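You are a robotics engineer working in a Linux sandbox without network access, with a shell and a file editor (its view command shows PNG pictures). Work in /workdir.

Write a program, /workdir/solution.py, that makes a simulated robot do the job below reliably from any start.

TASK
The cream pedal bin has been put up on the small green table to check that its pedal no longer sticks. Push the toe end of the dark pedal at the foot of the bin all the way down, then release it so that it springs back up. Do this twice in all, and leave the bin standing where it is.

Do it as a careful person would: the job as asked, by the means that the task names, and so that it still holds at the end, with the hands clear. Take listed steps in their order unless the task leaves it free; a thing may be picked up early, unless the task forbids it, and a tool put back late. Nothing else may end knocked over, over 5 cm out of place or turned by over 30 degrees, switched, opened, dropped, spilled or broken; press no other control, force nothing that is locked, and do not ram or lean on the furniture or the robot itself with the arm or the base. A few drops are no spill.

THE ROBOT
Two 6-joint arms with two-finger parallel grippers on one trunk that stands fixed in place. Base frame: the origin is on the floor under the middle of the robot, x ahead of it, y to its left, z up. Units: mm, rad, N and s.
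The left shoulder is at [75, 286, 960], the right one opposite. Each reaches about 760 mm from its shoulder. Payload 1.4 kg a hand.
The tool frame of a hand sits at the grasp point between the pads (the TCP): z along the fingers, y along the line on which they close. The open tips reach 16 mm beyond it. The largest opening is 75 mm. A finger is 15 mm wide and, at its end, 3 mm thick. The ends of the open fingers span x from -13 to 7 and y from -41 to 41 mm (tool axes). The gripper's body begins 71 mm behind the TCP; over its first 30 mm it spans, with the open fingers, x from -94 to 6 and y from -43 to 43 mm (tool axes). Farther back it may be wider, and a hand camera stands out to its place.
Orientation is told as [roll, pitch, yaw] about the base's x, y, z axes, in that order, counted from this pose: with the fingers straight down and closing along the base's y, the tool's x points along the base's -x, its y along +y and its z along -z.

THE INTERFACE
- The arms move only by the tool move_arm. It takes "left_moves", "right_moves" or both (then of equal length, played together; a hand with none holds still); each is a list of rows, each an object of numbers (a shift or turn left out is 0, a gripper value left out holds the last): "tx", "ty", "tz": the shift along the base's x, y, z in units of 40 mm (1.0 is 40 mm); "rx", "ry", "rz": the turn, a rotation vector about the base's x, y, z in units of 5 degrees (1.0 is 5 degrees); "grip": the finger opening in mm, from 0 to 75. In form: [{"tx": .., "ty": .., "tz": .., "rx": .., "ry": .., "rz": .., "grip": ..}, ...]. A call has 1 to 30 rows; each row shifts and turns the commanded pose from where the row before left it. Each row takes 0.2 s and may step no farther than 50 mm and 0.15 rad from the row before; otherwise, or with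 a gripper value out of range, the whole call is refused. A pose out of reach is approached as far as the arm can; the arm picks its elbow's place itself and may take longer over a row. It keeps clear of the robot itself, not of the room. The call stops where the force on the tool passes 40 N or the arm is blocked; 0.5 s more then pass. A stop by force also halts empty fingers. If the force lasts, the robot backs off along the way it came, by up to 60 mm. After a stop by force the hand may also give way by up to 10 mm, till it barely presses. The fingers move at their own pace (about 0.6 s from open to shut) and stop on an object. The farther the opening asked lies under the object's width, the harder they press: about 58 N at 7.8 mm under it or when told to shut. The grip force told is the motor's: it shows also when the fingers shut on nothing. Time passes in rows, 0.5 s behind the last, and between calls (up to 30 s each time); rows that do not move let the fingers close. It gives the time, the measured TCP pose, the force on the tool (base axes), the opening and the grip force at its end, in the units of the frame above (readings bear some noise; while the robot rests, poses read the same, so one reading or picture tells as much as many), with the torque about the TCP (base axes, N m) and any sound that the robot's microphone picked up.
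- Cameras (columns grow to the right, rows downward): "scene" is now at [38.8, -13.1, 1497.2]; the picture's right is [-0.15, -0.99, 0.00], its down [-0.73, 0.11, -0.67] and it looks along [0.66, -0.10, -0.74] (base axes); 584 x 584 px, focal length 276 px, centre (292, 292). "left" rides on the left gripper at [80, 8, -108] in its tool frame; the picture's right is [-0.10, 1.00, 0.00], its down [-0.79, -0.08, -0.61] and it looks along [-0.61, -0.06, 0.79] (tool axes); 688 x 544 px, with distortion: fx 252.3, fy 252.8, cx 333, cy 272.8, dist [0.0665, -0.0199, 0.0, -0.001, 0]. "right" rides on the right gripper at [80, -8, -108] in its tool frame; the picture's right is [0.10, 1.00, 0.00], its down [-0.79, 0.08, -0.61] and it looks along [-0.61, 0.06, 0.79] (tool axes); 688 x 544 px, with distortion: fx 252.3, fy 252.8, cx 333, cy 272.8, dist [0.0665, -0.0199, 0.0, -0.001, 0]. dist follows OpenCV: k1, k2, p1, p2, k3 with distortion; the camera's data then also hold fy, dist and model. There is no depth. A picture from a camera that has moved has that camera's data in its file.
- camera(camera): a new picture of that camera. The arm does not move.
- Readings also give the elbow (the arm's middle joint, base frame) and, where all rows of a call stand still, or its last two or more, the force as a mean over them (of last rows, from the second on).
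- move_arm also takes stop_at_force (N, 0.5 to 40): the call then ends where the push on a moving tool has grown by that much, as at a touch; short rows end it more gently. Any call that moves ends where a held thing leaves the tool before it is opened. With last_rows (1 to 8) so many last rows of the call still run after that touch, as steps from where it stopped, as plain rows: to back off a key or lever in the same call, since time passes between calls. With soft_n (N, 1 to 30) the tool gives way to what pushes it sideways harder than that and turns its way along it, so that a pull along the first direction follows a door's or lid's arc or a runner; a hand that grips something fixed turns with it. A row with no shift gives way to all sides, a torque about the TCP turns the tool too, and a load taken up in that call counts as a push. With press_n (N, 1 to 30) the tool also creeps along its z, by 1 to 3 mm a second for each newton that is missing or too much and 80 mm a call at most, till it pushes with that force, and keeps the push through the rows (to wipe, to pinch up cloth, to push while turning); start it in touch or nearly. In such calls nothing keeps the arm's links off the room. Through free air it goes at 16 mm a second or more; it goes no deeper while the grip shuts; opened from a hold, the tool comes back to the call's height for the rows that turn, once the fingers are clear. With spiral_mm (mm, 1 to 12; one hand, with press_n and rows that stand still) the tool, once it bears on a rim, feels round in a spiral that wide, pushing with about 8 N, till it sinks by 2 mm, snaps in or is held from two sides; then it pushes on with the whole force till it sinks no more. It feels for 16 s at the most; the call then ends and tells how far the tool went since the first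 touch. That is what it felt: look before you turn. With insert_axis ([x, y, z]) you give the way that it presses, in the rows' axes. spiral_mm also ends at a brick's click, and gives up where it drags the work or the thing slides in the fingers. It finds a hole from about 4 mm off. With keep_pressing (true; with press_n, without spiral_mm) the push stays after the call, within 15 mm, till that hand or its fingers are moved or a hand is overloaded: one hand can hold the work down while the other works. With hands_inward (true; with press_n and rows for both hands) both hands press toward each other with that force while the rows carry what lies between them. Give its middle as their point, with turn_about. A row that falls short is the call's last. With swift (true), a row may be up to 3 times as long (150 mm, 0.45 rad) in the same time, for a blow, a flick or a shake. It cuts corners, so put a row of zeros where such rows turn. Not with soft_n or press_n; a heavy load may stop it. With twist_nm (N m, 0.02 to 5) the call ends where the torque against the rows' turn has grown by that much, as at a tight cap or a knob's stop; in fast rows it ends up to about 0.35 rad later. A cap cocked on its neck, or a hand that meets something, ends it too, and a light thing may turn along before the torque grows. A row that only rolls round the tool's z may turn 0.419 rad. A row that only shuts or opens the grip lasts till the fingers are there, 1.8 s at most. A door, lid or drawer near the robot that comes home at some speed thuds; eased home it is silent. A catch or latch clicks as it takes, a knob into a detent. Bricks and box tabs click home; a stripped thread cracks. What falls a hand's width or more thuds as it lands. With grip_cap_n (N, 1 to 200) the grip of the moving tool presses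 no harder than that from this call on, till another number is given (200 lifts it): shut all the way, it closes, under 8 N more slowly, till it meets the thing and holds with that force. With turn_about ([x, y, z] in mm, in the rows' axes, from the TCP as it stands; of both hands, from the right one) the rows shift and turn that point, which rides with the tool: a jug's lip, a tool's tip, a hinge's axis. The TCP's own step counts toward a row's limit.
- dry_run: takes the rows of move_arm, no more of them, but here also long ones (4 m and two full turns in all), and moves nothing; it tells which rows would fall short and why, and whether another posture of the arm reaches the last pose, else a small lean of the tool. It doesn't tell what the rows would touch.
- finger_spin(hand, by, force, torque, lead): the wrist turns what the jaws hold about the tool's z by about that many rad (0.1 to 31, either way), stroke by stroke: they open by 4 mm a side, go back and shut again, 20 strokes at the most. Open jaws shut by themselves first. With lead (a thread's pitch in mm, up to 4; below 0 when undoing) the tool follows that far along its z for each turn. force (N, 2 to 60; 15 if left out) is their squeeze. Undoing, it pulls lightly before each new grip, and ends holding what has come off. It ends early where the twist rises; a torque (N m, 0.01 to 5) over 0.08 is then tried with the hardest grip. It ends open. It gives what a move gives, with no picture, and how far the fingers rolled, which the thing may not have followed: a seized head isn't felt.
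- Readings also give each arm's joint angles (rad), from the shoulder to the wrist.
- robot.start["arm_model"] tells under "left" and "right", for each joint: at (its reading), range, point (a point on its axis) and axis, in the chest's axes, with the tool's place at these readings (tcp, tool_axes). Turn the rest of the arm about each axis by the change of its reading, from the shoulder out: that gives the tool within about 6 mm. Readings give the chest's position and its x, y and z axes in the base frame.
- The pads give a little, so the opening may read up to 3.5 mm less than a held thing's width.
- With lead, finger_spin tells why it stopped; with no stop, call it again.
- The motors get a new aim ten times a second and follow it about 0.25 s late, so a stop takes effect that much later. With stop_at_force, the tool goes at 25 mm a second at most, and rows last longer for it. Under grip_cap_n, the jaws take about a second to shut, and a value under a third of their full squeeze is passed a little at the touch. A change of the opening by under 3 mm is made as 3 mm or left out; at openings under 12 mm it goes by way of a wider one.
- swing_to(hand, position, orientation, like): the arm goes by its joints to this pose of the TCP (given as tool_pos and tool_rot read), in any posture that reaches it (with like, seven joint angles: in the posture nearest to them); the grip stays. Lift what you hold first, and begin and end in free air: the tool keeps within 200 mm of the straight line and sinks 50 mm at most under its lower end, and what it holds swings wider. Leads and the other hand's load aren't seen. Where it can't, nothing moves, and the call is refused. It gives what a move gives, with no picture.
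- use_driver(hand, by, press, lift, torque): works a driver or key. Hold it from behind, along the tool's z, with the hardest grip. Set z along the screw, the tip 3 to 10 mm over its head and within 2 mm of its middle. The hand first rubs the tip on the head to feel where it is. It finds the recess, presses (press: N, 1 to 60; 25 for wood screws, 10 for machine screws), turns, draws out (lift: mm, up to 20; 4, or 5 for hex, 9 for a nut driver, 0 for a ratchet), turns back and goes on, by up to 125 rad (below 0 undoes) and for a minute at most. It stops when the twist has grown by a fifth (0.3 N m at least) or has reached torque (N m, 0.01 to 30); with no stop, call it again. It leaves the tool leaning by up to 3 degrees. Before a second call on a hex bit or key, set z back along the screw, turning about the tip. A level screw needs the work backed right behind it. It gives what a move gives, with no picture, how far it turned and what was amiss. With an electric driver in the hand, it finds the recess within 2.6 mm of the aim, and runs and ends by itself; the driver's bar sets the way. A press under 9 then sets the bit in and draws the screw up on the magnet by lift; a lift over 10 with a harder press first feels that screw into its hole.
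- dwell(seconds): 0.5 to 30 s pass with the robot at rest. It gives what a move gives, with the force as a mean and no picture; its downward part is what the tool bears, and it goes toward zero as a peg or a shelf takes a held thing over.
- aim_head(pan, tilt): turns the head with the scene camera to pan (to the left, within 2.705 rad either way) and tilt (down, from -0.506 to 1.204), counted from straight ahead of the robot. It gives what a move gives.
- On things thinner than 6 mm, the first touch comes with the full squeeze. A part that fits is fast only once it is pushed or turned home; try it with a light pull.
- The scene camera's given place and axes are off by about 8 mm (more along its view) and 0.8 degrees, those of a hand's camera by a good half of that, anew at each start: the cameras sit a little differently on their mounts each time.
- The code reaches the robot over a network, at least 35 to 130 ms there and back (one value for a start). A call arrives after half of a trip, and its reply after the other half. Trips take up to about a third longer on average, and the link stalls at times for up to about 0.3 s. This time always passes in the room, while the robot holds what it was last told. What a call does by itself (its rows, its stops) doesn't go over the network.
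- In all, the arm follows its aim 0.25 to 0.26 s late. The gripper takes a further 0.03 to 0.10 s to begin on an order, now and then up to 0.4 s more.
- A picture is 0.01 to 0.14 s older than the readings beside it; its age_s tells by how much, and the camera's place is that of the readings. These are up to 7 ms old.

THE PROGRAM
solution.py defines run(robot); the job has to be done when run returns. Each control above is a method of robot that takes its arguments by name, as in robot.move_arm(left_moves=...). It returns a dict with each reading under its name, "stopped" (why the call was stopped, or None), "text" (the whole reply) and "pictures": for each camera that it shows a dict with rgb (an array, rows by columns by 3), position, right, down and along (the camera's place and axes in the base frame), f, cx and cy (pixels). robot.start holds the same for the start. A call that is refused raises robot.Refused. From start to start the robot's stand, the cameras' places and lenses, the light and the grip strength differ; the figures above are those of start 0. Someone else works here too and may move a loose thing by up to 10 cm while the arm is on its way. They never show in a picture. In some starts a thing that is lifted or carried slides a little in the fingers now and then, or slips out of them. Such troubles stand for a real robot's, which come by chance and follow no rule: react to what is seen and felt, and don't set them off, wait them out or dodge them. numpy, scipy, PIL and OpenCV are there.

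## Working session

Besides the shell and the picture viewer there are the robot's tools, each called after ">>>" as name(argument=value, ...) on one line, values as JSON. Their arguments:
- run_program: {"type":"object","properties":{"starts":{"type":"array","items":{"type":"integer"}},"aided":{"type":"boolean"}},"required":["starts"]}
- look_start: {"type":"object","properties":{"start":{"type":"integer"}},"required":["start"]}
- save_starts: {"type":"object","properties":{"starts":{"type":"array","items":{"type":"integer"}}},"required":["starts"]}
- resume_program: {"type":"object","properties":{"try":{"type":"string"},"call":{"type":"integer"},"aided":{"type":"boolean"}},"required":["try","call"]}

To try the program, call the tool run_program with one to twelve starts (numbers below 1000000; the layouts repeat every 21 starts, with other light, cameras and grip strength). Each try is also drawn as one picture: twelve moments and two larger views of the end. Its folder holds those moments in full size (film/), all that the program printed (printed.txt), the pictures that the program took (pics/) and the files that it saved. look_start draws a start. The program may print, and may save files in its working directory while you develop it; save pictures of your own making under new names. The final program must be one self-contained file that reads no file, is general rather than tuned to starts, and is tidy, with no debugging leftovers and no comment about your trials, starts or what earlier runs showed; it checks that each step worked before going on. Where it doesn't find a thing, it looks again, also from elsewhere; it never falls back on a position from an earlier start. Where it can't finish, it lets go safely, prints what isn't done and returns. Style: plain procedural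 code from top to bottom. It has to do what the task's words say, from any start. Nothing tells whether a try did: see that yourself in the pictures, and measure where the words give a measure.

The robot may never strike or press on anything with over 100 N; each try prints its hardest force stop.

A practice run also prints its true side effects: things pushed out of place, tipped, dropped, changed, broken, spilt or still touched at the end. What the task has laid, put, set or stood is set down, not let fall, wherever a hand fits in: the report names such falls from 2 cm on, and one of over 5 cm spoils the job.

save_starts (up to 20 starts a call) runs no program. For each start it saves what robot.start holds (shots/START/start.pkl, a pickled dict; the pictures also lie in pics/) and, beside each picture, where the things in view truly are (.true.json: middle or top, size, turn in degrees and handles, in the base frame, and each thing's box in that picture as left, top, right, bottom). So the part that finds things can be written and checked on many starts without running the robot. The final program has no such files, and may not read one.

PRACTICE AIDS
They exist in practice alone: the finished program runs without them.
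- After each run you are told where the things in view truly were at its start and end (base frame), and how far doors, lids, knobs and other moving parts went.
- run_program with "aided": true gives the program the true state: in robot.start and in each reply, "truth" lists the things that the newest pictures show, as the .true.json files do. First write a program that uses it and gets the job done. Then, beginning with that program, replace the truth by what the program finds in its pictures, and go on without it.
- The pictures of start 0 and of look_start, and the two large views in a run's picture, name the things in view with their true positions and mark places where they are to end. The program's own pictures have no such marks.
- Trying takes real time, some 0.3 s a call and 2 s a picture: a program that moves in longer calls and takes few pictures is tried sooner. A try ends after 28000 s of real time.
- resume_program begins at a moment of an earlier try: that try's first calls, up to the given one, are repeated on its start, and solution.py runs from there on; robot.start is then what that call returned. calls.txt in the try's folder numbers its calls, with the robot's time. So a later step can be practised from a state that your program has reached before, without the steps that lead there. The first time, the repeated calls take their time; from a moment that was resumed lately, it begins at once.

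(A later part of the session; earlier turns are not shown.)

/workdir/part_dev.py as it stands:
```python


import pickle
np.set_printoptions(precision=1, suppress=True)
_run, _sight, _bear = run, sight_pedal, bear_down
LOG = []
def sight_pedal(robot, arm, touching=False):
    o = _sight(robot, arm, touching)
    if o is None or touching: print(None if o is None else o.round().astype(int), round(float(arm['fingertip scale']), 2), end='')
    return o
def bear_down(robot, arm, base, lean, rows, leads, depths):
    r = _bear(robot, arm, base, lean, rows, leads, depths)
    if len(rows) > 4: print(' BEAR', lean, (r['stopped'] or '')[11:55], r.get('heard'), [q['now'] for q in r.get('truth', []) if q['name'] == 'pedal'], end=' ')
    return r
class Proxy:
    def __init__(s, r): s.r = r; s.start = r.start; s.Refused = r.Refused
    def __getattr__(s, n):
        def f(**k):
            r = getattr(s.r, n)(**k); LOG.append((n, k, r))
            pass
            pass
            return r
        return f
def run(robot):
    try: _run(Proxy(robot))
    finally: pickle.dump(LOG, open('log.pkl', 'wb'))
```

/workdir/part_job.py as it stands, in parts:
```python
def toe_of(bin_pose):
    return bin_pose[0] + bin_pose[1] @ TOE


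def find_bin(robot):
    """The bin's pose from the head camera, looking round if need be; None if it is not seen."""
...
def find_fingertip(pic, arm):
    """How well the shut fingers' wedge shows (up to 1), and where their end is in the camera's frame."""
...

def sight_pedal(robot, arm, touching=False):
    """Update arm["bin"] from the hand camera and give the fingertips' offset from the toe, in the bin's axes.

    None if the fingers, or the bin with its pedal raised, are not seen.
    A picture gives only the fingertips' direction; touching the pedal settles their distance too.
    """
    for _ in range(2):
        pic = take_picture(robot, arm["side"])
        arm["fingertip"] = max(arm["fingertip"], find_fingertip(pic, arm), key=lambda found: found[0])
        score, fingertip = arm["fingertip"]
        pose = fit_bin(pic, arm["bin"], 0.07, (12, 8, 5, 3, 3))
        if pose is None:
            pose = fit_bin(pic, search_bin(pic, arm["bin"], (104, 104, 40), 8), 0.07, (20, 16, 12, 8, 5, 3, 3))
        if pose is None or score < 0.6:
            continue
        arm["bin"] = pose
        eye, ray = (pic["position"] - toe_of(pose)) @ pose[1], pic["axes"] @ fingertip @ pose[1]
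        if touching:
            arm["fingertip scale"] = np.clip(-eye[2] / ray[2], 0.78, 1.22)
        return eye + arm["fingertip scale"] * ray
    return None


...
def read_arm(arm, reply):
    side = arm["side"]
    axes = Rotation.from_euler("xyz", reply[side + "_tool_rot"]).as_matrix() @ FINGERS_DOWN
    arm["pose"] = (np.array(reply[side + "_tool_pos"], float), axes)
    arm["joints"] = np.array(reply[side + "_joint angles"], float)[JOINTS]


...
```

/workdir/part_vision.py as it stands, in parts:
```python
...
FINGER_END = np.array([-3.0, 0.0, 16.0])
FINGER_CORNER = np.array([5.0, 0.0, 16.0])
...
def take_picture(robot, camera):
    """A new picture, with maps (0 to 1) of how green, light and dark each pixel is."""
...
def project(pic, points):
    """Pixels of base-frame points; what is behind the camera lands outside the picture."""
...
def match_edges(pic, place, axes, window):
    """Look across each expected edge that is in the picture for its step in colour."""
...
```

```bash
cd /workdir && cat > ov2.py <<'E'
import pickle,glob,sys
exec(open('part_vision.py').read()+open('part_job.py').read())
np.set_printoptions(precision=1,suppress=True,linewidth=200)
class Rb:
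    def __init__(s,p):s.p=p
    def camera(s,camera):return {'pictures':{camera:s.p}}
    def aim_head(s,**k):pass
ims=[]
for run in sys.argv[1:]:
    L=pickle.load(open(run+'/log.pkl','rb'));pose=None;i=0;prev=None
    arm={'side':'right','fingertip':(-1,None),'fingertip scale':1.0}
    for j,(n,k,r) in enumerate(L):
        if n=='move_arm': prev=k; read_arm(arm,r)
        if n!='camera':continue
        p=r['pictures'][k['camera']];pic=take_picture(Rb(p),'c')
        if k['camera']=='scene':
            if pose is None: pose=arm['bin']=find_bin(Rb(p));print(run,toe_of(pose))
        else:
            touching=len(prev.get('right_moves',[]))==11
            ft=find_fingertip(pic,arm)
            o=sight_pedal(Rb(p),arm,touching);hp=arm['bin']
            eye=(pic['position']-toe_of(hp))@hp[1]
            print(j+1,'T' if touching else ' ',o,'eye',eye,'toe',toe_of(hp),np.degrees(Rotation.from_matrix(hp[1]).as_rotvec()),'%.2f'%ft[0],ft[1],arm['fingertip'][1],'%.2f'%arm['fingertip scale'])
            if touching:
                pts,nr,found,sharp,parts=match_edges(pic,*hp,3);px=project(pic,hp[0]+pts@hp[1].T)
                ok=sharp&(abs(np.sum((px-found)*nr,1))<1.2)
                im=cv2.resize((255*(p['rgb'][:330,250:500]/255.)**.6).astype(np.uint8),None,fx=2.5,fy=2.5)
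                def dot(u,c,r=2):cv2.circle(im,tuple(((u-[250,0])*2.5+.75).astype(int).tolist()),r,c,-1)
                for u,o in zip(px,ok):dot(u,(255,255,0) if o else (255,0,0))
                dot(project(pic,toe_of(hp)),(0,255,255),4)
                dot(project(pic,pic['position']+pic['axes']@arm['fingertip'][1]),(255,0,255),3)
                ims.append(im)
while len(ims)%3: ims.append(ims[0]*0)
cv2.imwrite('z.png',np.vstack([np.hstack(ims[i:i+3]) for i in range(0,len(ims),3)])[...,::-1])
E
python ov2.py runs/020_start104 runs/018_start33 
```

```text
runs/020_start104 [607.8 -10.  844.4]
7   [-164.6  -72.7   74.6] eye [-195.9 -169.2  184.8] toe [620.5   2.2 869.8] [ 0.5 -2.7 -1.4] 1.00 [ 15.7 -13.5 148.3] [ 15.7 -13.5 148.3] 1.00
9   [-57.  -10.2  71.4] eye [ -88.2 -108.7  179.8] toe [617.9   1.5 867.5] [-0.2 -2.2 -1.8] 0.96 [ -4.8 -10.6 148.6] [ 15.7 -13.5 148.3] 1.00
11   [-3.4 -1.7 40.5] eye [ -36.9 -102.8  145.8] toe [615.9   3.2 866.9] [-1.7 -1.2 -1.5] 0.96 [ -4.8 -11.2 148.8] [ 15.7 -13.5 148.3] 1.00
13   [ 1.9  0.4 21.6] eye [ -32.3 -101.2  126.2] toe [614.9   3.1 865.8] [-2.  -0.8 -1.5] 0.65 [ -5.3 -10.1 148.8] [ 15.7 -13.5 148.3] 1.00
15 T [-10.2 -21.    0. ] eye [ -33.7 -101.1   89. ] toe [612.8   3.3 865.1] [-1.5 -0.9 -1.3] 0.42 [-17.3 -26.6 148.5] [ 15.7 -13.5 148.3] 0.81
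17   [ -7.9 -21.2  51.9] eye [ -32.2 -102.6  139.5] toe [616.1   3.6 868.1] [-1.9 -1.2 -1.5] 0.77 [ -5.3 -10.6 148.6] [ 15.7 -13.5 148.3] 0.81
19   [ 0.9 -4.7 58.3] eye [-25.5 -88.2 143.3] toe [613.1   6.4 865.6] [-2.5 -0.9 -1.6] 0.96 [ -4.8 -11.1 148.2] [ 15.7 -13.5 148.3] 0.81
21   [-4.7  0.8 37.9] eye [-29.6 -78.8 126.9] toe [612.9   7.4 865.5] [-0.4 -1.5 -1.4] 0.87 [ -5.3 -10.7 148.9] [ 15.7 -13.5 148.3] 0.81
23   [-0.2  4.2 27.3] eye [-25.7 -75.3 116.3] toe [613.6   5.3 863.3] [ 0.3 -1.8 -1.6] 0.71 [ -5.3 -10.  148.4] [ 15.7 -13.5 148.3] 0.81
25 T [1.3 3.8 0. ] eye [-25.4 -78.2  90.7] toe [611.6   5.6 861.4] [ 0.2 -1.6 -1.7] 0.42 [ -6.5 -26.6 148.7] [ 15.7 -13.5 148.3] 0.84
30   [-5.6  4.5 40.9] eye [-26.3 -78.5 132.2] toe [615.3   5.3 865.1] [-1.  -1.5 -1.5] 0.96 [ -5.3 -11.2 148.5] [ 15.7 -13.5 148.3] 0.84
32   [-5.6  4.6 41.1] eye [-26.2 -78.2 132.7] toe [615.3   5.4 865. ] [-0.8 -1.6 -1.5] 0.96 [ -5.3 -11.2 148.6] [ 15.7 -13.5 148.3] 0.84
34   [ 0.4  0.5 23.7] eye [-22.  -83.  114.2] toe [614.9   5.1 864.2] [-1.3 -1.  -1.4] 0.53 [ -5.9  -8.3 148.5] [ 15.7 -13.5 148.3] 0.84
36 T [2.4 0.6 0. ] eye [-19.5 -81.4  93.7] toe [613.1   5.8 861.1] [ 0.3 -1.4 -1.5] 0.41 [-10.5 -17.4 148.4] [ 15.7 -13.5 148.3] 0.84
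41   [ 0.3  0.9 25.5] eye [-21.2 -83.4 117.2] toe [614.6   6.9 866.6] [-1.6 -1.  -1.2] 0.57 [ -5.3  -9.5 148.5] [ 15.7 -13.5 148.3] 0.84
runs/018_start33 [555.   -2.3 845.3]
7   [-180.9  -53.9   91. ] eye [-216.9 -157.9  190.2] toe [575.6  -0.1 850.9] [ 0.9  1.2 -1.1] 1.00 [  7.7  -3.8 147.9] [  7.7  -3.8 147.9] 1.00
9   [-54.9  -7.8  64.5] eye [ -90.3 -113.9  161.6] toe [573.8  -1.9 855.6] [-0.1  1.6 -1.7] 0.92 [-15.5 -13.4 147.9] [  7.7  -3.8 147.9] 1.00
11   [-6.8 -0.7 37.7] eye [ -43.4 -108.2  132.7] toe [574.   -1.7 858. ] [-1.1  2.3 -1.5] 0.88 [-15.  -14.  147.9] [  7.7  -3.8 147.9] 1.00
13   [-0.9 -1.  17.6] eye [ -37.1 -108.3  113.1] toe [574.4  -1.8 857.9] [-1.2  2.3 -1.5] 0.70 [-15.  -14.6 148.2] [  7.7  -3.8 147.9] 1.00
15 T [ -9.1 -17.5   0. ] eye [ -35.6 -108.1   83.2] toe [574.8  -1.9 855.7] [-1.4  2.3 -1.7] 0.40 [-17.3 -27.7 148.3] [  7.7  -3.8 147.9] 0.85
17   [ -7.  -16.6  47.6] eye [ -35.5 -107.4  129.8] toe [574.7  -2.1 859.2] [-1.3  2.6 -1.4] 0.88 [-15. -14. 148.] [  7.7  -3.8 147.9] 0.85
19   [ 0.9 -6.  60.7] eye [-31.6 -98.3 139.9] toe [572.1   1.2 858.5] [-1.3  3.  -1. ] 0.91 [-14.9 -14.5 147.8] [  7.7  -3.8 147.9] 0.85
21   [-5.1  1.7 41.8] eye [-36.4 -90.4 121.5] toe [572.4   1.  858.3] [-1.2  2.9 -1.2] 0.89 [-15.5 -14.  148.1] [  7.7  -3.8 147.9] 0.85
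23   [-2.9  3.7 17. ] eye [-33.7 -87.9  97.5] toe [573.5  -0.6 857.1] [-0.8  2.6 -1.5] 0.53 [-15.5 -14.  148. ] [  7.7  -3.8 147.9] 0.85
25 T [-0.8  2.6  0. ] eye [-31.1 -88.7  82.5] toe [574.1  -1.  854. ] [-0.   2.1 -1.7] 0.45 [-11.6 -22.5 148. ] [  7.7  -3.8 147.9] 0.86
30   [ 7.4 11.8 40.1] eye [-22.6 -79.5 122.8] toe [574.1  -0.5 859.7] [-1.4  2.9 -1.5] 0.91 [-15.6 -14.7 148.9] [  7.7  -3.8 147.9] 0.86
32   [ 7.4 11.7 40.2] eye [-22.7 -79.5 122.9] toe [573.9  -0.2 859.4] [-1.3  2.9 -1.4] 0.91 [-15.6 -14.6 148.7] [  7.7  -3.8 147.9] 0.86
34   [-2.5  3.5 21.1] eye [-31.  -85.7 106.4] toe [574.8  -1.2 857.3] [-0.   2.1 -1.7] 0.54 [-15.6 -14.  148.3] [  7.7  -3.8 147.9] 0.86
36 T [-4.  -2.3  0. ] eye [-30.7 -95.4  82.7] toe [574.8  -1.3 855.1] [-2.   2.4 -1.8] 0.45 [-14.9 -23.  147.8] [  7.7  -3.8 147.9] 0.86
41   [-2.5 -1.2 40. ] eye [-31.1 -92.9 123.6] toe [574.4  -0.9 859.2] [-1.4  2.7 -1.6] 0.88 [-15.  -14.  148.1] [  7.7  -3.8 147.9] 0.86
```

View /workdir/z.png

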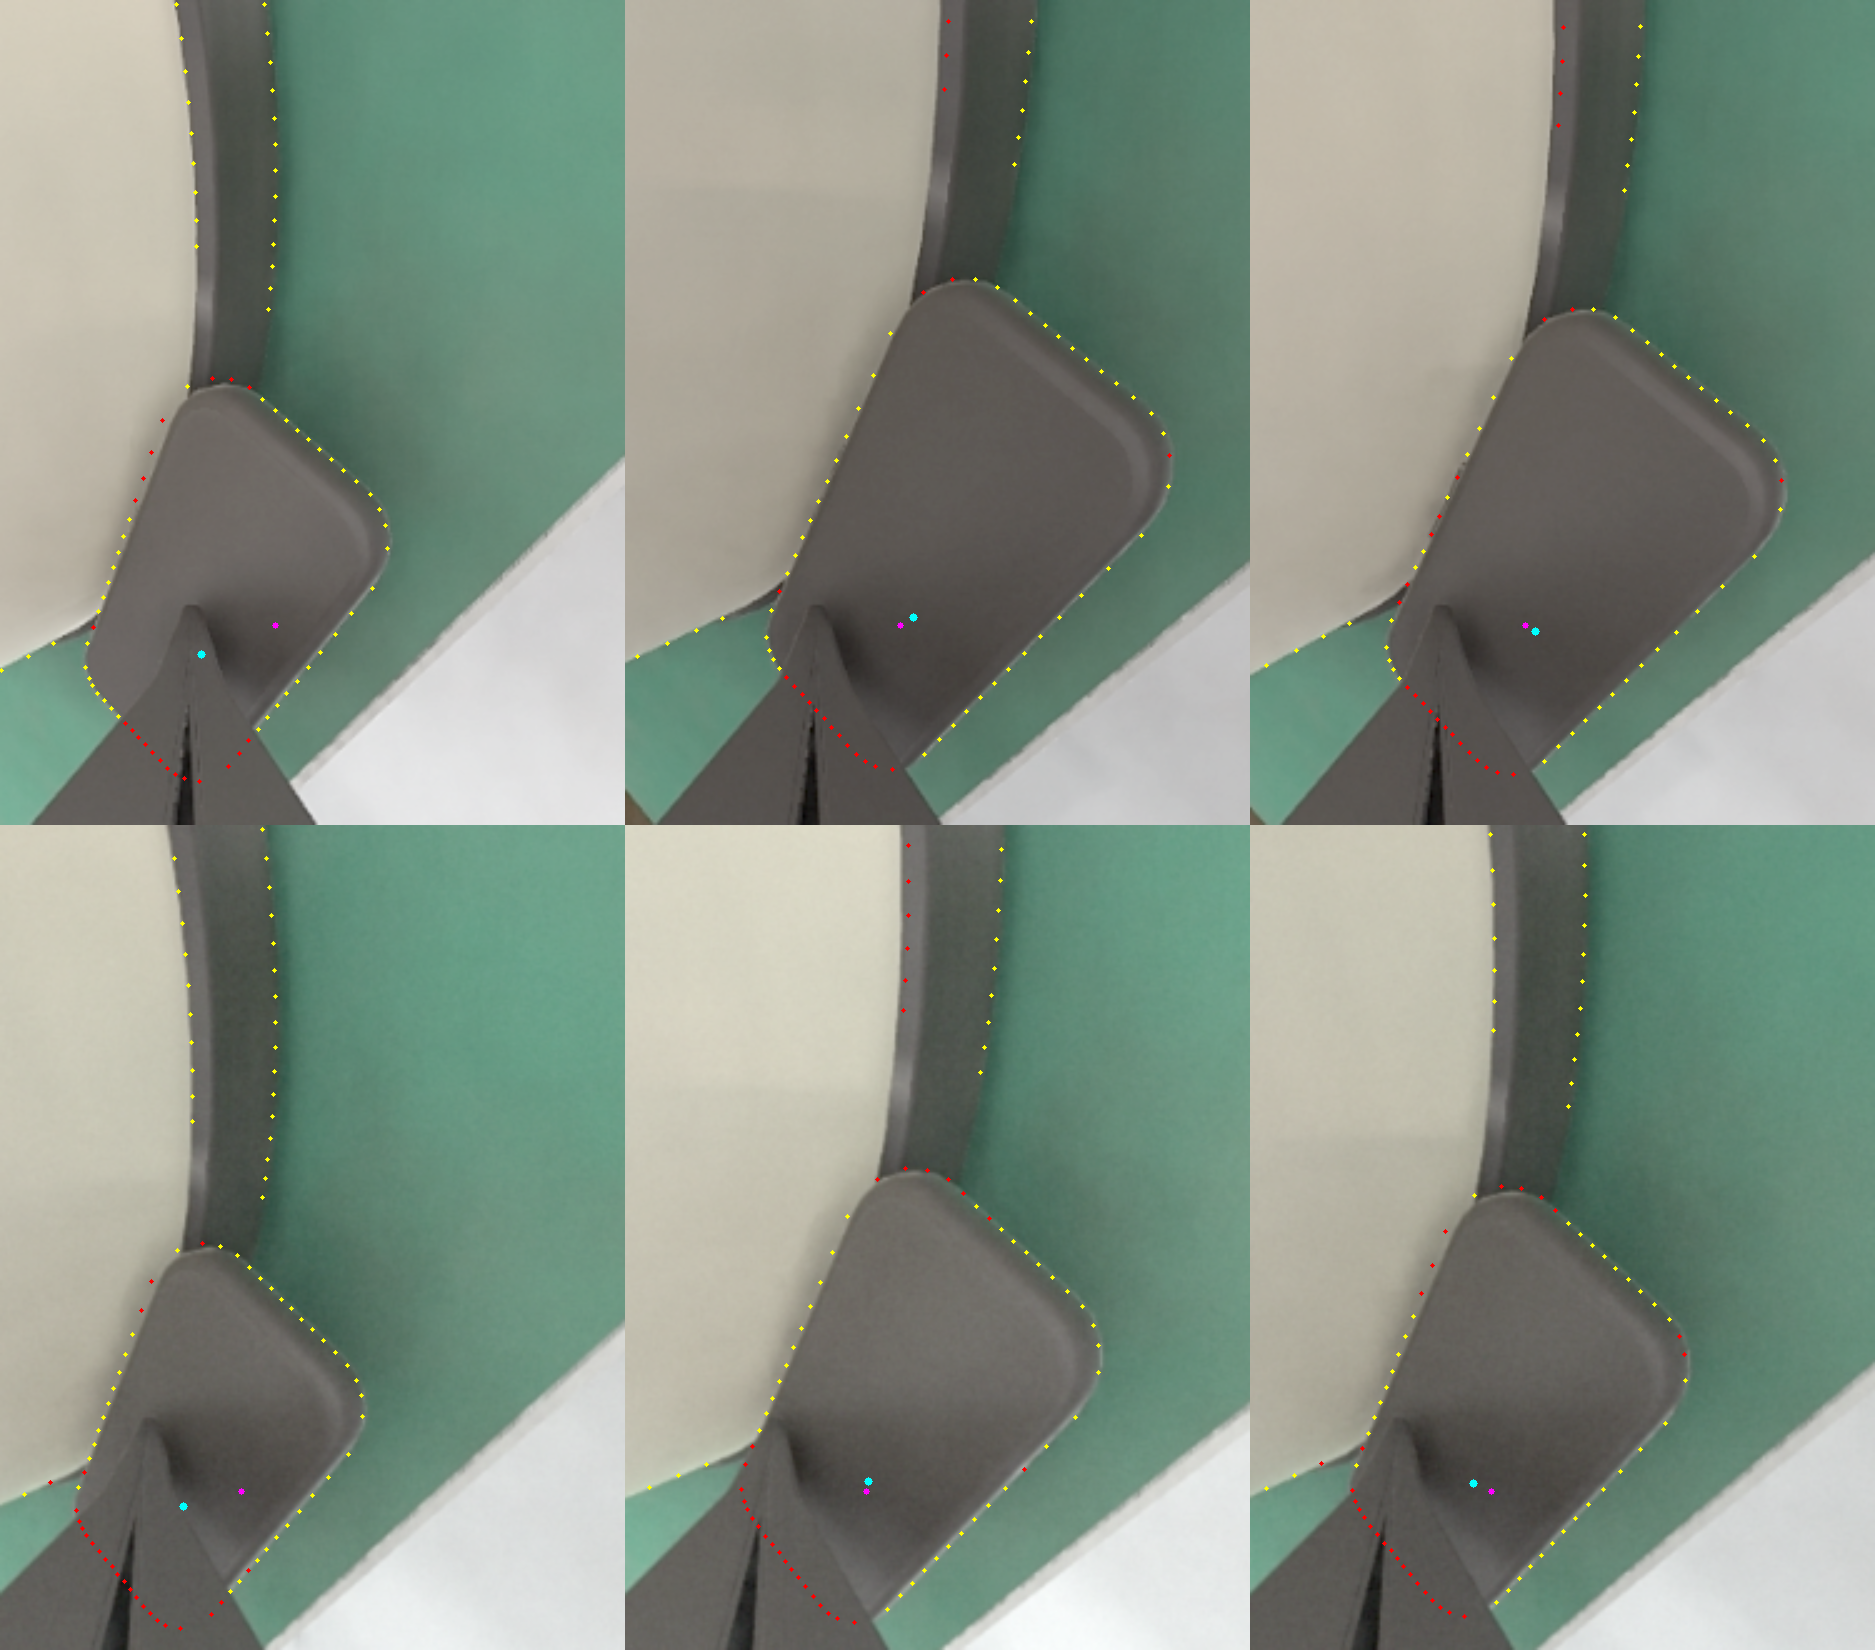

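```bash
cd /workdir && cat > ft.py <<'E'
import pickle,glob,sys
exec(open('part_vision.py').read()+open('part_job.py').read())
np.set_printoptions(precision=1,suppress=True,linewidth=220)
class Rb:
    def __init__(s,p):s.p=p
    def camera(s,camera):return {'pictures':{camera:s.p}}
def both(pic,arm):
    position, axes = arm["pose"]
    corner = position + axes @ FINGER_CORNER
    expected = project(pic, corner)
    down, across = np.mgrid[-6:25, -18:19]
    wedge = ((down >= 0) & (np.abs(across) <= 3 + 0.35 * down)).astype(np.float32)
    left, top = np.round(expected).astype(int) - [18 + 30, 6 + 30]
    near = pic["dark"][top:top + 31 + 60, left:left + 37 + 60].astype(np.float32)
    _, s0, _, b0 = cv2.minMaxLoc(cv2.matchTemplate(near, wedge, cv2.TM_CCOEFF_NORMED))
    k=(wedge/wedge.sum()-(1-wedge)/(1-wedge).sum()).astype(np.float32)
    _, s1, _, b1 = cv2.minMaxLoc(cv2.matchTemplate(near, k, cv2.TM_CCORR))
    sd=near[b0[1]:b0[1]+31,b0[0]:b0[0]+37].std()
    return s0,np.array(b0)-30,s1,np.array(b1)-30,sd
seen=set()
for f in sorted(glob.glob('runs/0[12]*/log.pkl'),reverse=True):
    st=f.split('/')[1].split('_')[1]
    if int(f[5:8])<13: continue
    L=pickle.load(open(f,'rb'));out=[];side=None
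    for n,k,r in L:
        if n=='camera' and k['camera']!='scene':
            side=k['camera']
            if (st,side) in seen: break
            arm={'side':side}; read_arm(arm,last)
            out.append(both(take_picture(Rb(r['pictures'][side]),'c'),arm))
        if n=='move_arm': last=r
    if not out: continue
    seen.add((st,side))
    o=max(out,key=lambda q:q[0]);w=max(out,key=lambda q:q[2])
    good=np.array([q[3] for q in out if q[2]>0.6])
    print(f[5:-8],side,'old %.2f'%o[0],o[1],'sd %.4f'%o[4],'| new %.2f'%w[2],w[3],'first %.2f'%out[0][2],out[0][3],'spread>0.6',np.abs(good-w[3]).max(0), 'worst wrong score %.2f'%max([q[2] for q in out if np.abs(q[3]-w[3]).max()>4]+[0]))
E
python ft.py
```

```text
020_start104 right old 1.00 [28 -8] sd 0.0000 | new 0.93 [-8 -3] first 0.89 [-8 -4] spread>0.6 [2 2] worst wrong score 0.39
018_start4 right old 0.97 [ 2 -3] sd 0.4495 | new 0.94 [ 2 -3] first 0.94 [ 2 -3] spread>0.6 [1 3] worst wrong score 0.49
018_start35 right old 0.96 [6 8] sd 0.4497 | new 0.94 [6 9] first 0.94 [6 9] spread>0.6 [0 0] worst wrong score 0.46
018_start34 right old 0.97 [-2  5] sd 0.4404 | new 0.92 [-2  6] first 0.88 [-2  5] spread>0.6 [0 1] worst wrong score 0.46
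018_start33 right old 1.00 [14 12] sd 0.0000 | new 0.89 [-26  -7] first 0.86 [-26  -5] spread>0.6 [1 3] worst wrong score 0.40
018_start32 right old 0.97 [ 5 -1] sd 0.4403 | new 0.93 [5 0] first 0.83 [ 5 -1] spread>0.6 [2 1] worst wrong score 0.48
018_start31 right old 0.97 [-2  4] sd 0.4460 | new 0.93 [-2  4] first 0.89 [-1  2] spread>0.6 [1 2] worst wrong score 0.45
018_start30 right old 0.96 [1 3] sd 0.4417 | new 0.93 [1 4] first 0.92 [1 2] spread>0.6 [2 2] worst wrong score 0.53
018_start3 right old 0.96 [ 6 -1] sd 0.4405 | new 0.92 [ 6 -5] first 0.92 [ 6 -5] spread>0.6 [1 5] worst wrong score 0.92
018_start29 right old 0.96 [2 4] sd 0.4405 | new 0.92 [2 5] first 0.89 [0 4] spread>0.6 [2 1] worst wrong score 0.45
018_start23 right old 0.97 [-1  6] sd 0.4435 | new 0.93 [-1  7] first 0.92 [-1  4] spread>0.6 [1 3] worst wrong score 0.47
018_start21 right old 0.97 [ 1 11] sd 0.4435 | new 0.93 [ 1 12] first 0.93 [ 0 12] spread>0.6 [3 5] worst wrong score 0.60
018_start17 right old 0.97 [2 0] sd 0.4447 | new 0.94 [3 1] first 0.94 [3 1] spread>0.6 [1 1] worst wrong score 0.56
017_start6 right old 0.97 [-3 -3] sd 0.4444 | new 0.93 [-3 -2] first 0.93 [-2 -4] spread>0.6 [1 2] worst wrong score 0.45
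017_start4 left old 0.98 [ 1 -3] sd 0.4523 | new 0.95 [ 1 -3] first 0.95 [ 1 -3] spread>0.6 [0 2] worst wrong score 0.47
017_start27 left old 0.96 [-11  -2] sd 0.4397 | new 0.92 [-11  -4] first 0.92 [-11  -4] spread>0.6 [0 3] worst wrong score 0.43
017_start2 left old 1.00 [21 -6] sd 0.0000 | new 0.92 [-5  8] first 0.89 [-6  5] spread>0.6 [1 3] worst wrong score 0.45
017_start13 left old 0.97 [ -6 -11] sd 0.4486 | new 0.95 [ -7 -12] first 0.95 [ -7 -12] spread>0.6 [1 1] worst wrong score 0.48
017_start12 right old 0.96 [4 6] sd 0.4364 | new 0.93 [5 7] first 0.93 [5 7] spread>0.6 [1 0] worst wrong score 0.55
017_start11 left old 0.97 [-2 -2] sd 0.4484 | new 0.94 [-2 -1] first 0.94 [-2 -1] spread>0.6 [1 3] worst wrong score 0.49
017_start10 right old 0.98 [4 8] sd 0.4486 | new 0.94 [4 9] first 0.94 [4 9] spread>0.6 [1 2] worst wrong score 0.50
017_start1 right old 0.97 [-2  1] sd 0.4422 | new 0.95 [-1 -1] first 0.95 [-1 -1] spread>0.6 [1 4] worst wrong score 0.50
017_start0 right old 0.96 [10  1] sd 0.4546 | new 0.94 [10  1] first 0.94 [10  1] spread>0.6 [1 2] worst wrong score 0.46
016_start8 right old 0.97 [2 0] sd 0.4494 | new 0.95 [2 1] first 0.95 [2 1] spread>0.6 [1 0] worst wrong score 0.44
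016_start28 right old 0.97 [-1 -1] sd 0.4440 | new 0.93 [-1  0] first 0.86 [ 1 -2] spread>0.6 [2 2] worst wrong score 0.44
016_start27 right old 0.96 [3 1] sd 0.4352 | new 0.92 [3 2] first 0.87 [ 3 -1] spread>0.6 [0 3] worst wrong score 0.48
016_start26 right old 0.97 [1 2] sd 0.4461 | new 0.93 [1 2] first 0.89 [2 1] spread>0.6 [1 1] worst wrong score 0.59
016_start25 right old 0.97 [ 1 -1] sd 0.4419 | new 0.93 [0 1] first 0.92 [ 1 -1] spread>0.6 [1 2] worst wrong score 0.51
016_start24 right old 0.97 [ -5 -12] sd 0.4469 | new 0.94 [ -5 -12] first 0.94 [ -5 -12] spread>0.6 [0 1] worst wrong score 0.50
016_start19 right old 0.97 [ 1 -6] sd 0.4469 | new 0.93 [ 1 -5] first 0.91 [ 1 -8] spread>0.6 [0 3] worst wrong score 0.44
016_start18 right old 0.96 [  5 -11] sd 0.4449 | new 0.93 [  5 -10] first 0.90 [  5 -10] spread>0.6 [0 0] worst wrong score 0.45
016_start16 right old 0.97 [-6 -5] sd 0.4431 | new 0.94 [-6 -4] first 0.90 [-5 -7] spread>0.6 [1 3] worst wrong score 0.45
015_start5 right old 0.97 [-2  4] sd 0.4552 | new 0.95 [-2  4] first 0.95 [-2  4] spread>0.6 [1 5] worst wrong score 0.61
015_start20 right old 0.96 [-3 11] sd 0.4401 | new 0.93 [-4 12] first 0.93 [-4 12] spread>0.6 [1 0] worst wrong score 0.45
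015_start15 right old 0.97 [-7 -2] sd 0.4449 | new 0.93 [-7 -1] first 0.90 [-9 -1] spread>0.6 [2 0] worst wrong score 0.45
014_start9 right old 0.97 [-1 -9] sd 0.4385 | new 0.93 [-1 -8] first 0.92 [ 0 -9] spread>0.6 [1 1] worst wrong score 0.44
014_start7 right old 0.97 [-3  2] sd 0.4406 | new 0.93 [-3  3] first 0.89 [-3  2] spread>0.6 [0 1] worst wrong score 0.44
014_start14 right old 0.97 [1 5] sd 0.4531 | new 0.95 [1 6] first 0.95 [1 6] spread>0.6 [1 1] worst wrong score 0.45
014_start13 right old 0.97 [3 2] sd 0.4449 | new 0.93 [3 3] first 0.90 [4 2] spread>0.6 [1 1] worst wrong score 0.44
014_start11 right old 0.96 [-3 -1] sd 0.4377 | new 0.92 [-3  0] first 0.90 [-2 -3] spread>0.6 [1 3] worst wrong score 0.44
013_start2 right old 0.96 [-10   5] sd 0.4449 | new 0.92 [-10   6] first 0.86 [-10   5] spread>0.6 [1 2] worst wrong score 0.45
```

```bash
cd /workdir && python - <<'E'
s=open('part_job.py').read()
a=s.index('    left, top = np.round(expected)')
b=s.index('def sight_pedal')
s=s[:a]+'''    left, top = np.round(expected).astype(int) - [18 + 45, 6 + 45]
    near = pic["dark"][top:top + 31 + 90, left:left + 37 + 90].astype(np.float32)
    misfit, _, best, _ = cv2.minMaxLoc(cv2.matchTemplate(near, wedge, cv2.TM_SQDIFF))
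    shift = (np.add(best, [left + 18, top + 6]) - expected) / pic["f"] * ((corner - pic["position"]) @ pic["along"])
    end = (position + axes @ FINGER_END - pic["position"]) @ pic["axes"] + np.r_[shift, 0]
    return 1 - misfit / wedge.sum(), end


'''+s[b:]
s=s.replace('0.78, 1.22','0.85, 1.15')
open('part_job.py','w').write(s)
E
cat > ft2.py <<'E'
import pickle,glob,sys
exec(open('part_vision.py').read()+open('part_job.py').read())
np.set_printoptions(precision=1,suppress=True,linewidth=220)
class Rb:
    def __init__(s,p):s.p=p
    def camera(s,camera):return {'pictures':{camera:s.p}}
seen=set();tiles=[]
for f in sorted(glob.glob('runs/0[12]*/log.pkl'),reverse=True):
    st=f.split('/')[1].split('_')[1]
    if int(f[5:8])<13: continue
    L=pickle.load(open(f,'rb'));out=[];side=None
    for n,k,r in L:
        if n=='camera' and k['camera']!='scene':
            side=k['camera']
            if (st,side) in seen: break
            arm={'side':side}; read_arm(arm,last)
            pic=take_picture(Rb(r['pictures'][side]),'c')
            out.append(find_fingertip(pic,arm)+(pic,))
        if n=='move_arm': last=r
    if not out: continue
    seen.add((st,side))
    w=max(out,key=lambda q:q[0])
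    good=np.array([q[1] for q in out if q[0]>0.6])
    print(f[5:-8],side,'best %.2f'%w[0],w[1],'first %.2f'%out[0][0],'spread mm',np.abs(good-w[1]).max(0),'worst wrong %.2f'%max([q[0] for q in out if np.abs(q[1]-w[1]).max()>3]+[-1]))
    pic=w[2];u=project(pic,pic['position']+pic['axes']@w[1])
    im=cv2.resize(np.ascontiguousarray(pic['rgb'][200:310,280:390]),None,fx=2,fy=2)
    cv2.circle(im,tuple(((u-[280,200])*2+.5).astype(int).tolist()),2,(255,0,255),-1);tiles.append(im)
while len(tiles)%7: tiles.append(tiles[0]*0)
cv2.imwrite('z.png',np.vstack([np.hstack(tiles[i:i+7]) for i in range(0,len(tiles),7)])[...,::-1])
E
python ft2.py
```

```text
020_start104 right best 0.95 [ -4.8 -10.6 148.6] first 0.92 spread mm [0.6 1.1 0.4] worst wrong 0.03
018_start4 right best 0.96 [  0.9 -10.7 149.1] first 0.96 spread mm [0.  0.6 0. ] worst wrong 0.04
018_start35 right best 0.95 [  2.1  -6.1 148.6] first 0.95 spread mm [0.  0.  0.2] worst wrong 0.03
018_start34 right best 0.95 [ -1.9  -6.7 149.2] first 0.92 spread mm [0.  0.6 0.3] worst wrong 0.12
018_start33 right best 0.90 [-15.5 -13.4 147.9] first 0.85 spread mm [0.6 1.9 1. ] worst wrong 0.04
018_start32 right best 0.96 [  2.1  -9.5 148.9] first 0.87 spread mm [0.6 1.2 0.6] worst wrong 0.02
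018_start31 right best 0.96 [ -1.9  -7.8 148.9] first 0.92 spread mm [0.  1.1 0.5] worst wrong 0.06
018_start30 right best 0.95 [  0.4  -7.8 148.3] first 0.94 spread mm [0.  1.1 0.2] worst wrong 0.01
018_start3 right best 0.95 [  2.7 -10.7 149. ] first 0.95 spread mm [0.  1.7 0.2] worst wrong 0.01
018_start29 right best 0.95 [ -0.2  -8.3 148.1] first 0.93 spread mm [0.6 0.6 0.3] worst wrong 0.03
018_start23 right best 0.96 [ -1.3  -6.7 148.9] first 0.95 spread mm [0.  1.7 0.3] worst wrong 0.01
018_start21 right best 0.96 [ -0.2  -3.7 147.6] first 0.94 spread mm [0.  1.1 0.3] worst wrong 0.01
018_start17 right best 0.97 [  0.9  -8.9 148.7] first 0.96 spread mm [0.  1.1 0.5] worst wrong 0.03
017_start6 right best 0.96 [ -1.3 -11.2 148.4] first 0.95 spread mm [0.  1.1 0.6] worst wrong 0.08
017_start4 left best 0.97 [  0.2 -12.3 148.3] first 0.97 spread mm [0.  0.5 0.3] worst wrong 0.02
017_start27 left best 0.95 [ -5.5 -11.9 149.3] first 0.94 spread mm [0.  0.6 0.2] worst wrong 0.03
017_start2 left best 0.95 [ -2.6  -7.3 149.2] first 0.88 spread mm [0.  1.1 0.7] worst wrong 0.07
017_start13 left best 0.96 [ -3.8 -15.2 148.4] first 0.96 spread mm [0.  1.3 0.7] worst wrong 0.02
017_start12 right best 0.95 [  1.5  -6.6 148.3] first 0.94 spread mm [0.5 0.5 0.5] worst wrong 0.12
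017_start11 left best 0.96 [ -0.9 -11.8 149. ] first 0.96 spread mm [0.  1.2 0.2] worst wrong 0.02
017_start10 right best 0.97 [  0.9  -4.3 148.2] first 0.97 spread mm [0.  0.5 0.9] worst wrong 0.02
017_start1 right best 0.96 [ -1.4 -10.  148.4] first 0.96 spread mm [0.  0.5 0.4] worst wrong 0.01
017_start0 right best 0.95 [  4.4 -10.1 148.8] first 0.95 spread mm [0.  1.7 0.1] worst wrong 0.03
016_start8 right best 0.97 [  0.3 -10.  148.2] first 0.97 spread mm [0.  0.5 0.4] worst wrong 0.02
016_start28 right best 0.96 [ -0.8 -10.1 148.6] first 0.85 spread mm [0.6 0.6 0.1] worst wrong 0.04
016_start27 right best 0.95 [  0.4 -10.  148.3] first 0.92 spread mm [0.  1.2 0.2] worst wrong 0.02
016_start26 right best 0.96 [ -0.2  -9.  149. ] first 0.92 spread mm [0.  1.1 0.4] worst wrong 0.01
016_start25 right best 0.96 [ -0.8  -9.6 149.1] first 0.96 spread mm [0.  1.1 0.4] worst wrong 0.02
016_start24 right best 0.96 [ -3.1 -15.2 148.9] first 0.95 spread mm [0.  1.1 0.6] worst wrong 0.03
016_start19 right best 0.96 [ -0.2 -14.1 148.7] first 0.91 spread mm [0.  1.2 0.2] worst wrong 0.14
016_start18 right best 0.95 [  2.6 -15.7 148.3] first 0.90 spread mm [0.  0.1 0.4] worst wrong 0.03
016_start16 right best 0.96 [ -3.6 -13.4 148.3] first 0.91 spread mm [0.  1.1 0. ] worst wrong 0.03
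015_start5 right best 0.97 [ -1.3  -8.3 148.3] first 0.97 spread mm [0.  0.6 0.5] worst wrong 0.00
015_start20 right best 0.95 [ -2.5  -3.8 148.6] first 0.94 spread mm [0.6 0.  0.1] worst wrong 0.08
015_start15 right best 0.96 [ -5.4 -10.7 148.8] first 0.93 spread mm [0.6 1.1 0.2] worst wrong 0.02
014_start9 right best 0.96 [ -1.3 -14.6 148.8] first 0.93 spread mm [0.  0.6 0.2] worst wrong 0.04
014_start7 right best 0.95 [ -2.5  -8.4 148.9] first 0.87 spread mm [0.  0.6 0.1] worst wrong 0.04
014_start14 right best 0.96 [  0.4  -6.7 148.8] first 0.96 spread mm [0.  0.6 0.2] worst wrong 0.03
014_start13 right best 0.96 [  2.1  -8.9 148.4] first 0.93 spread mm [0.  0.5 0.4] worst wrong 0.03
014_start11 right best 0.95 [ -2.5 -11.2 148.6] first 0.93 spread mm [0.  1.1 0.6] worst wrong 0.03
013_start2 right best 0.94 [ -7.   -6.7 148.9] first 0.87 spread mm [0.  1.1 0.1] worst wrong 0.05
```

View /workdir/z.png

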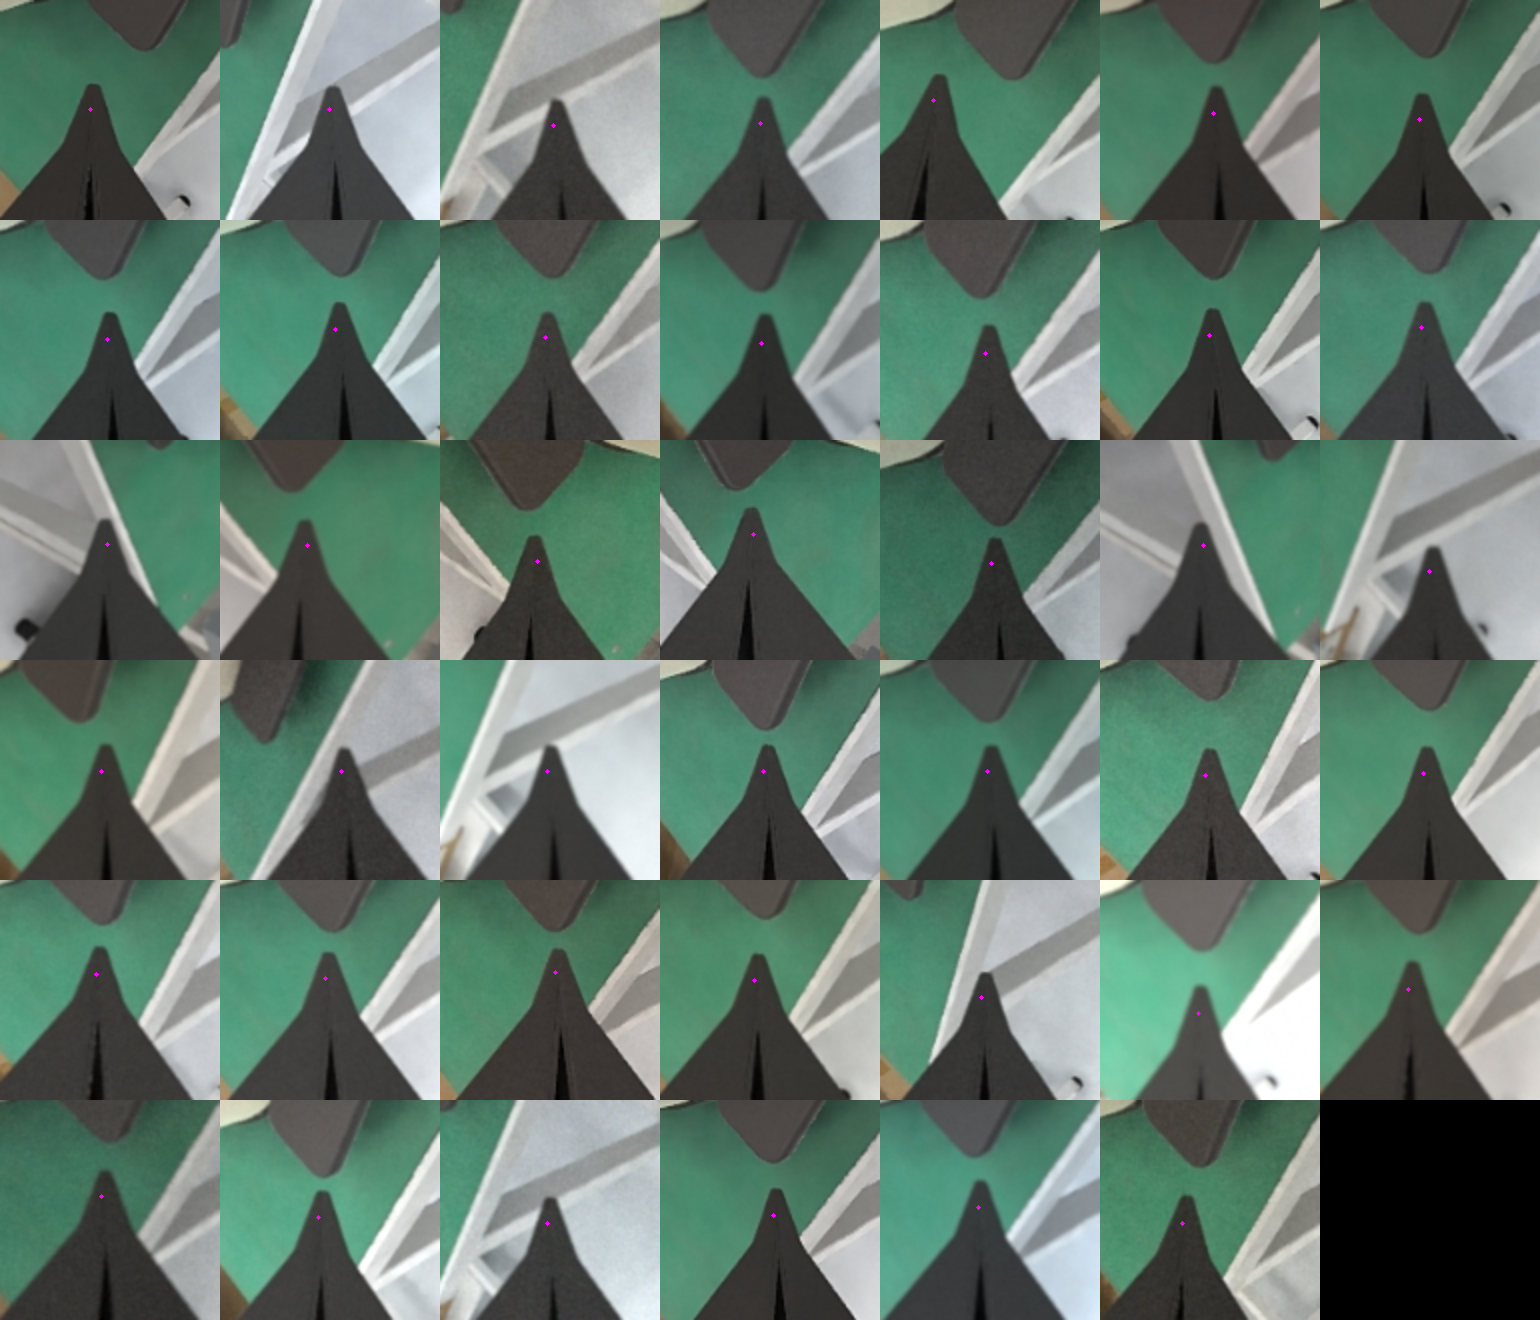

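```bash
cd /workdir && sed -i 's/if pose is None or score < 0.6:/if pose is None or score < 0.5:/' part_job.py && cat part_vision.py part_job.py part_dev.py > solution.py
```

```text
(no output)
```

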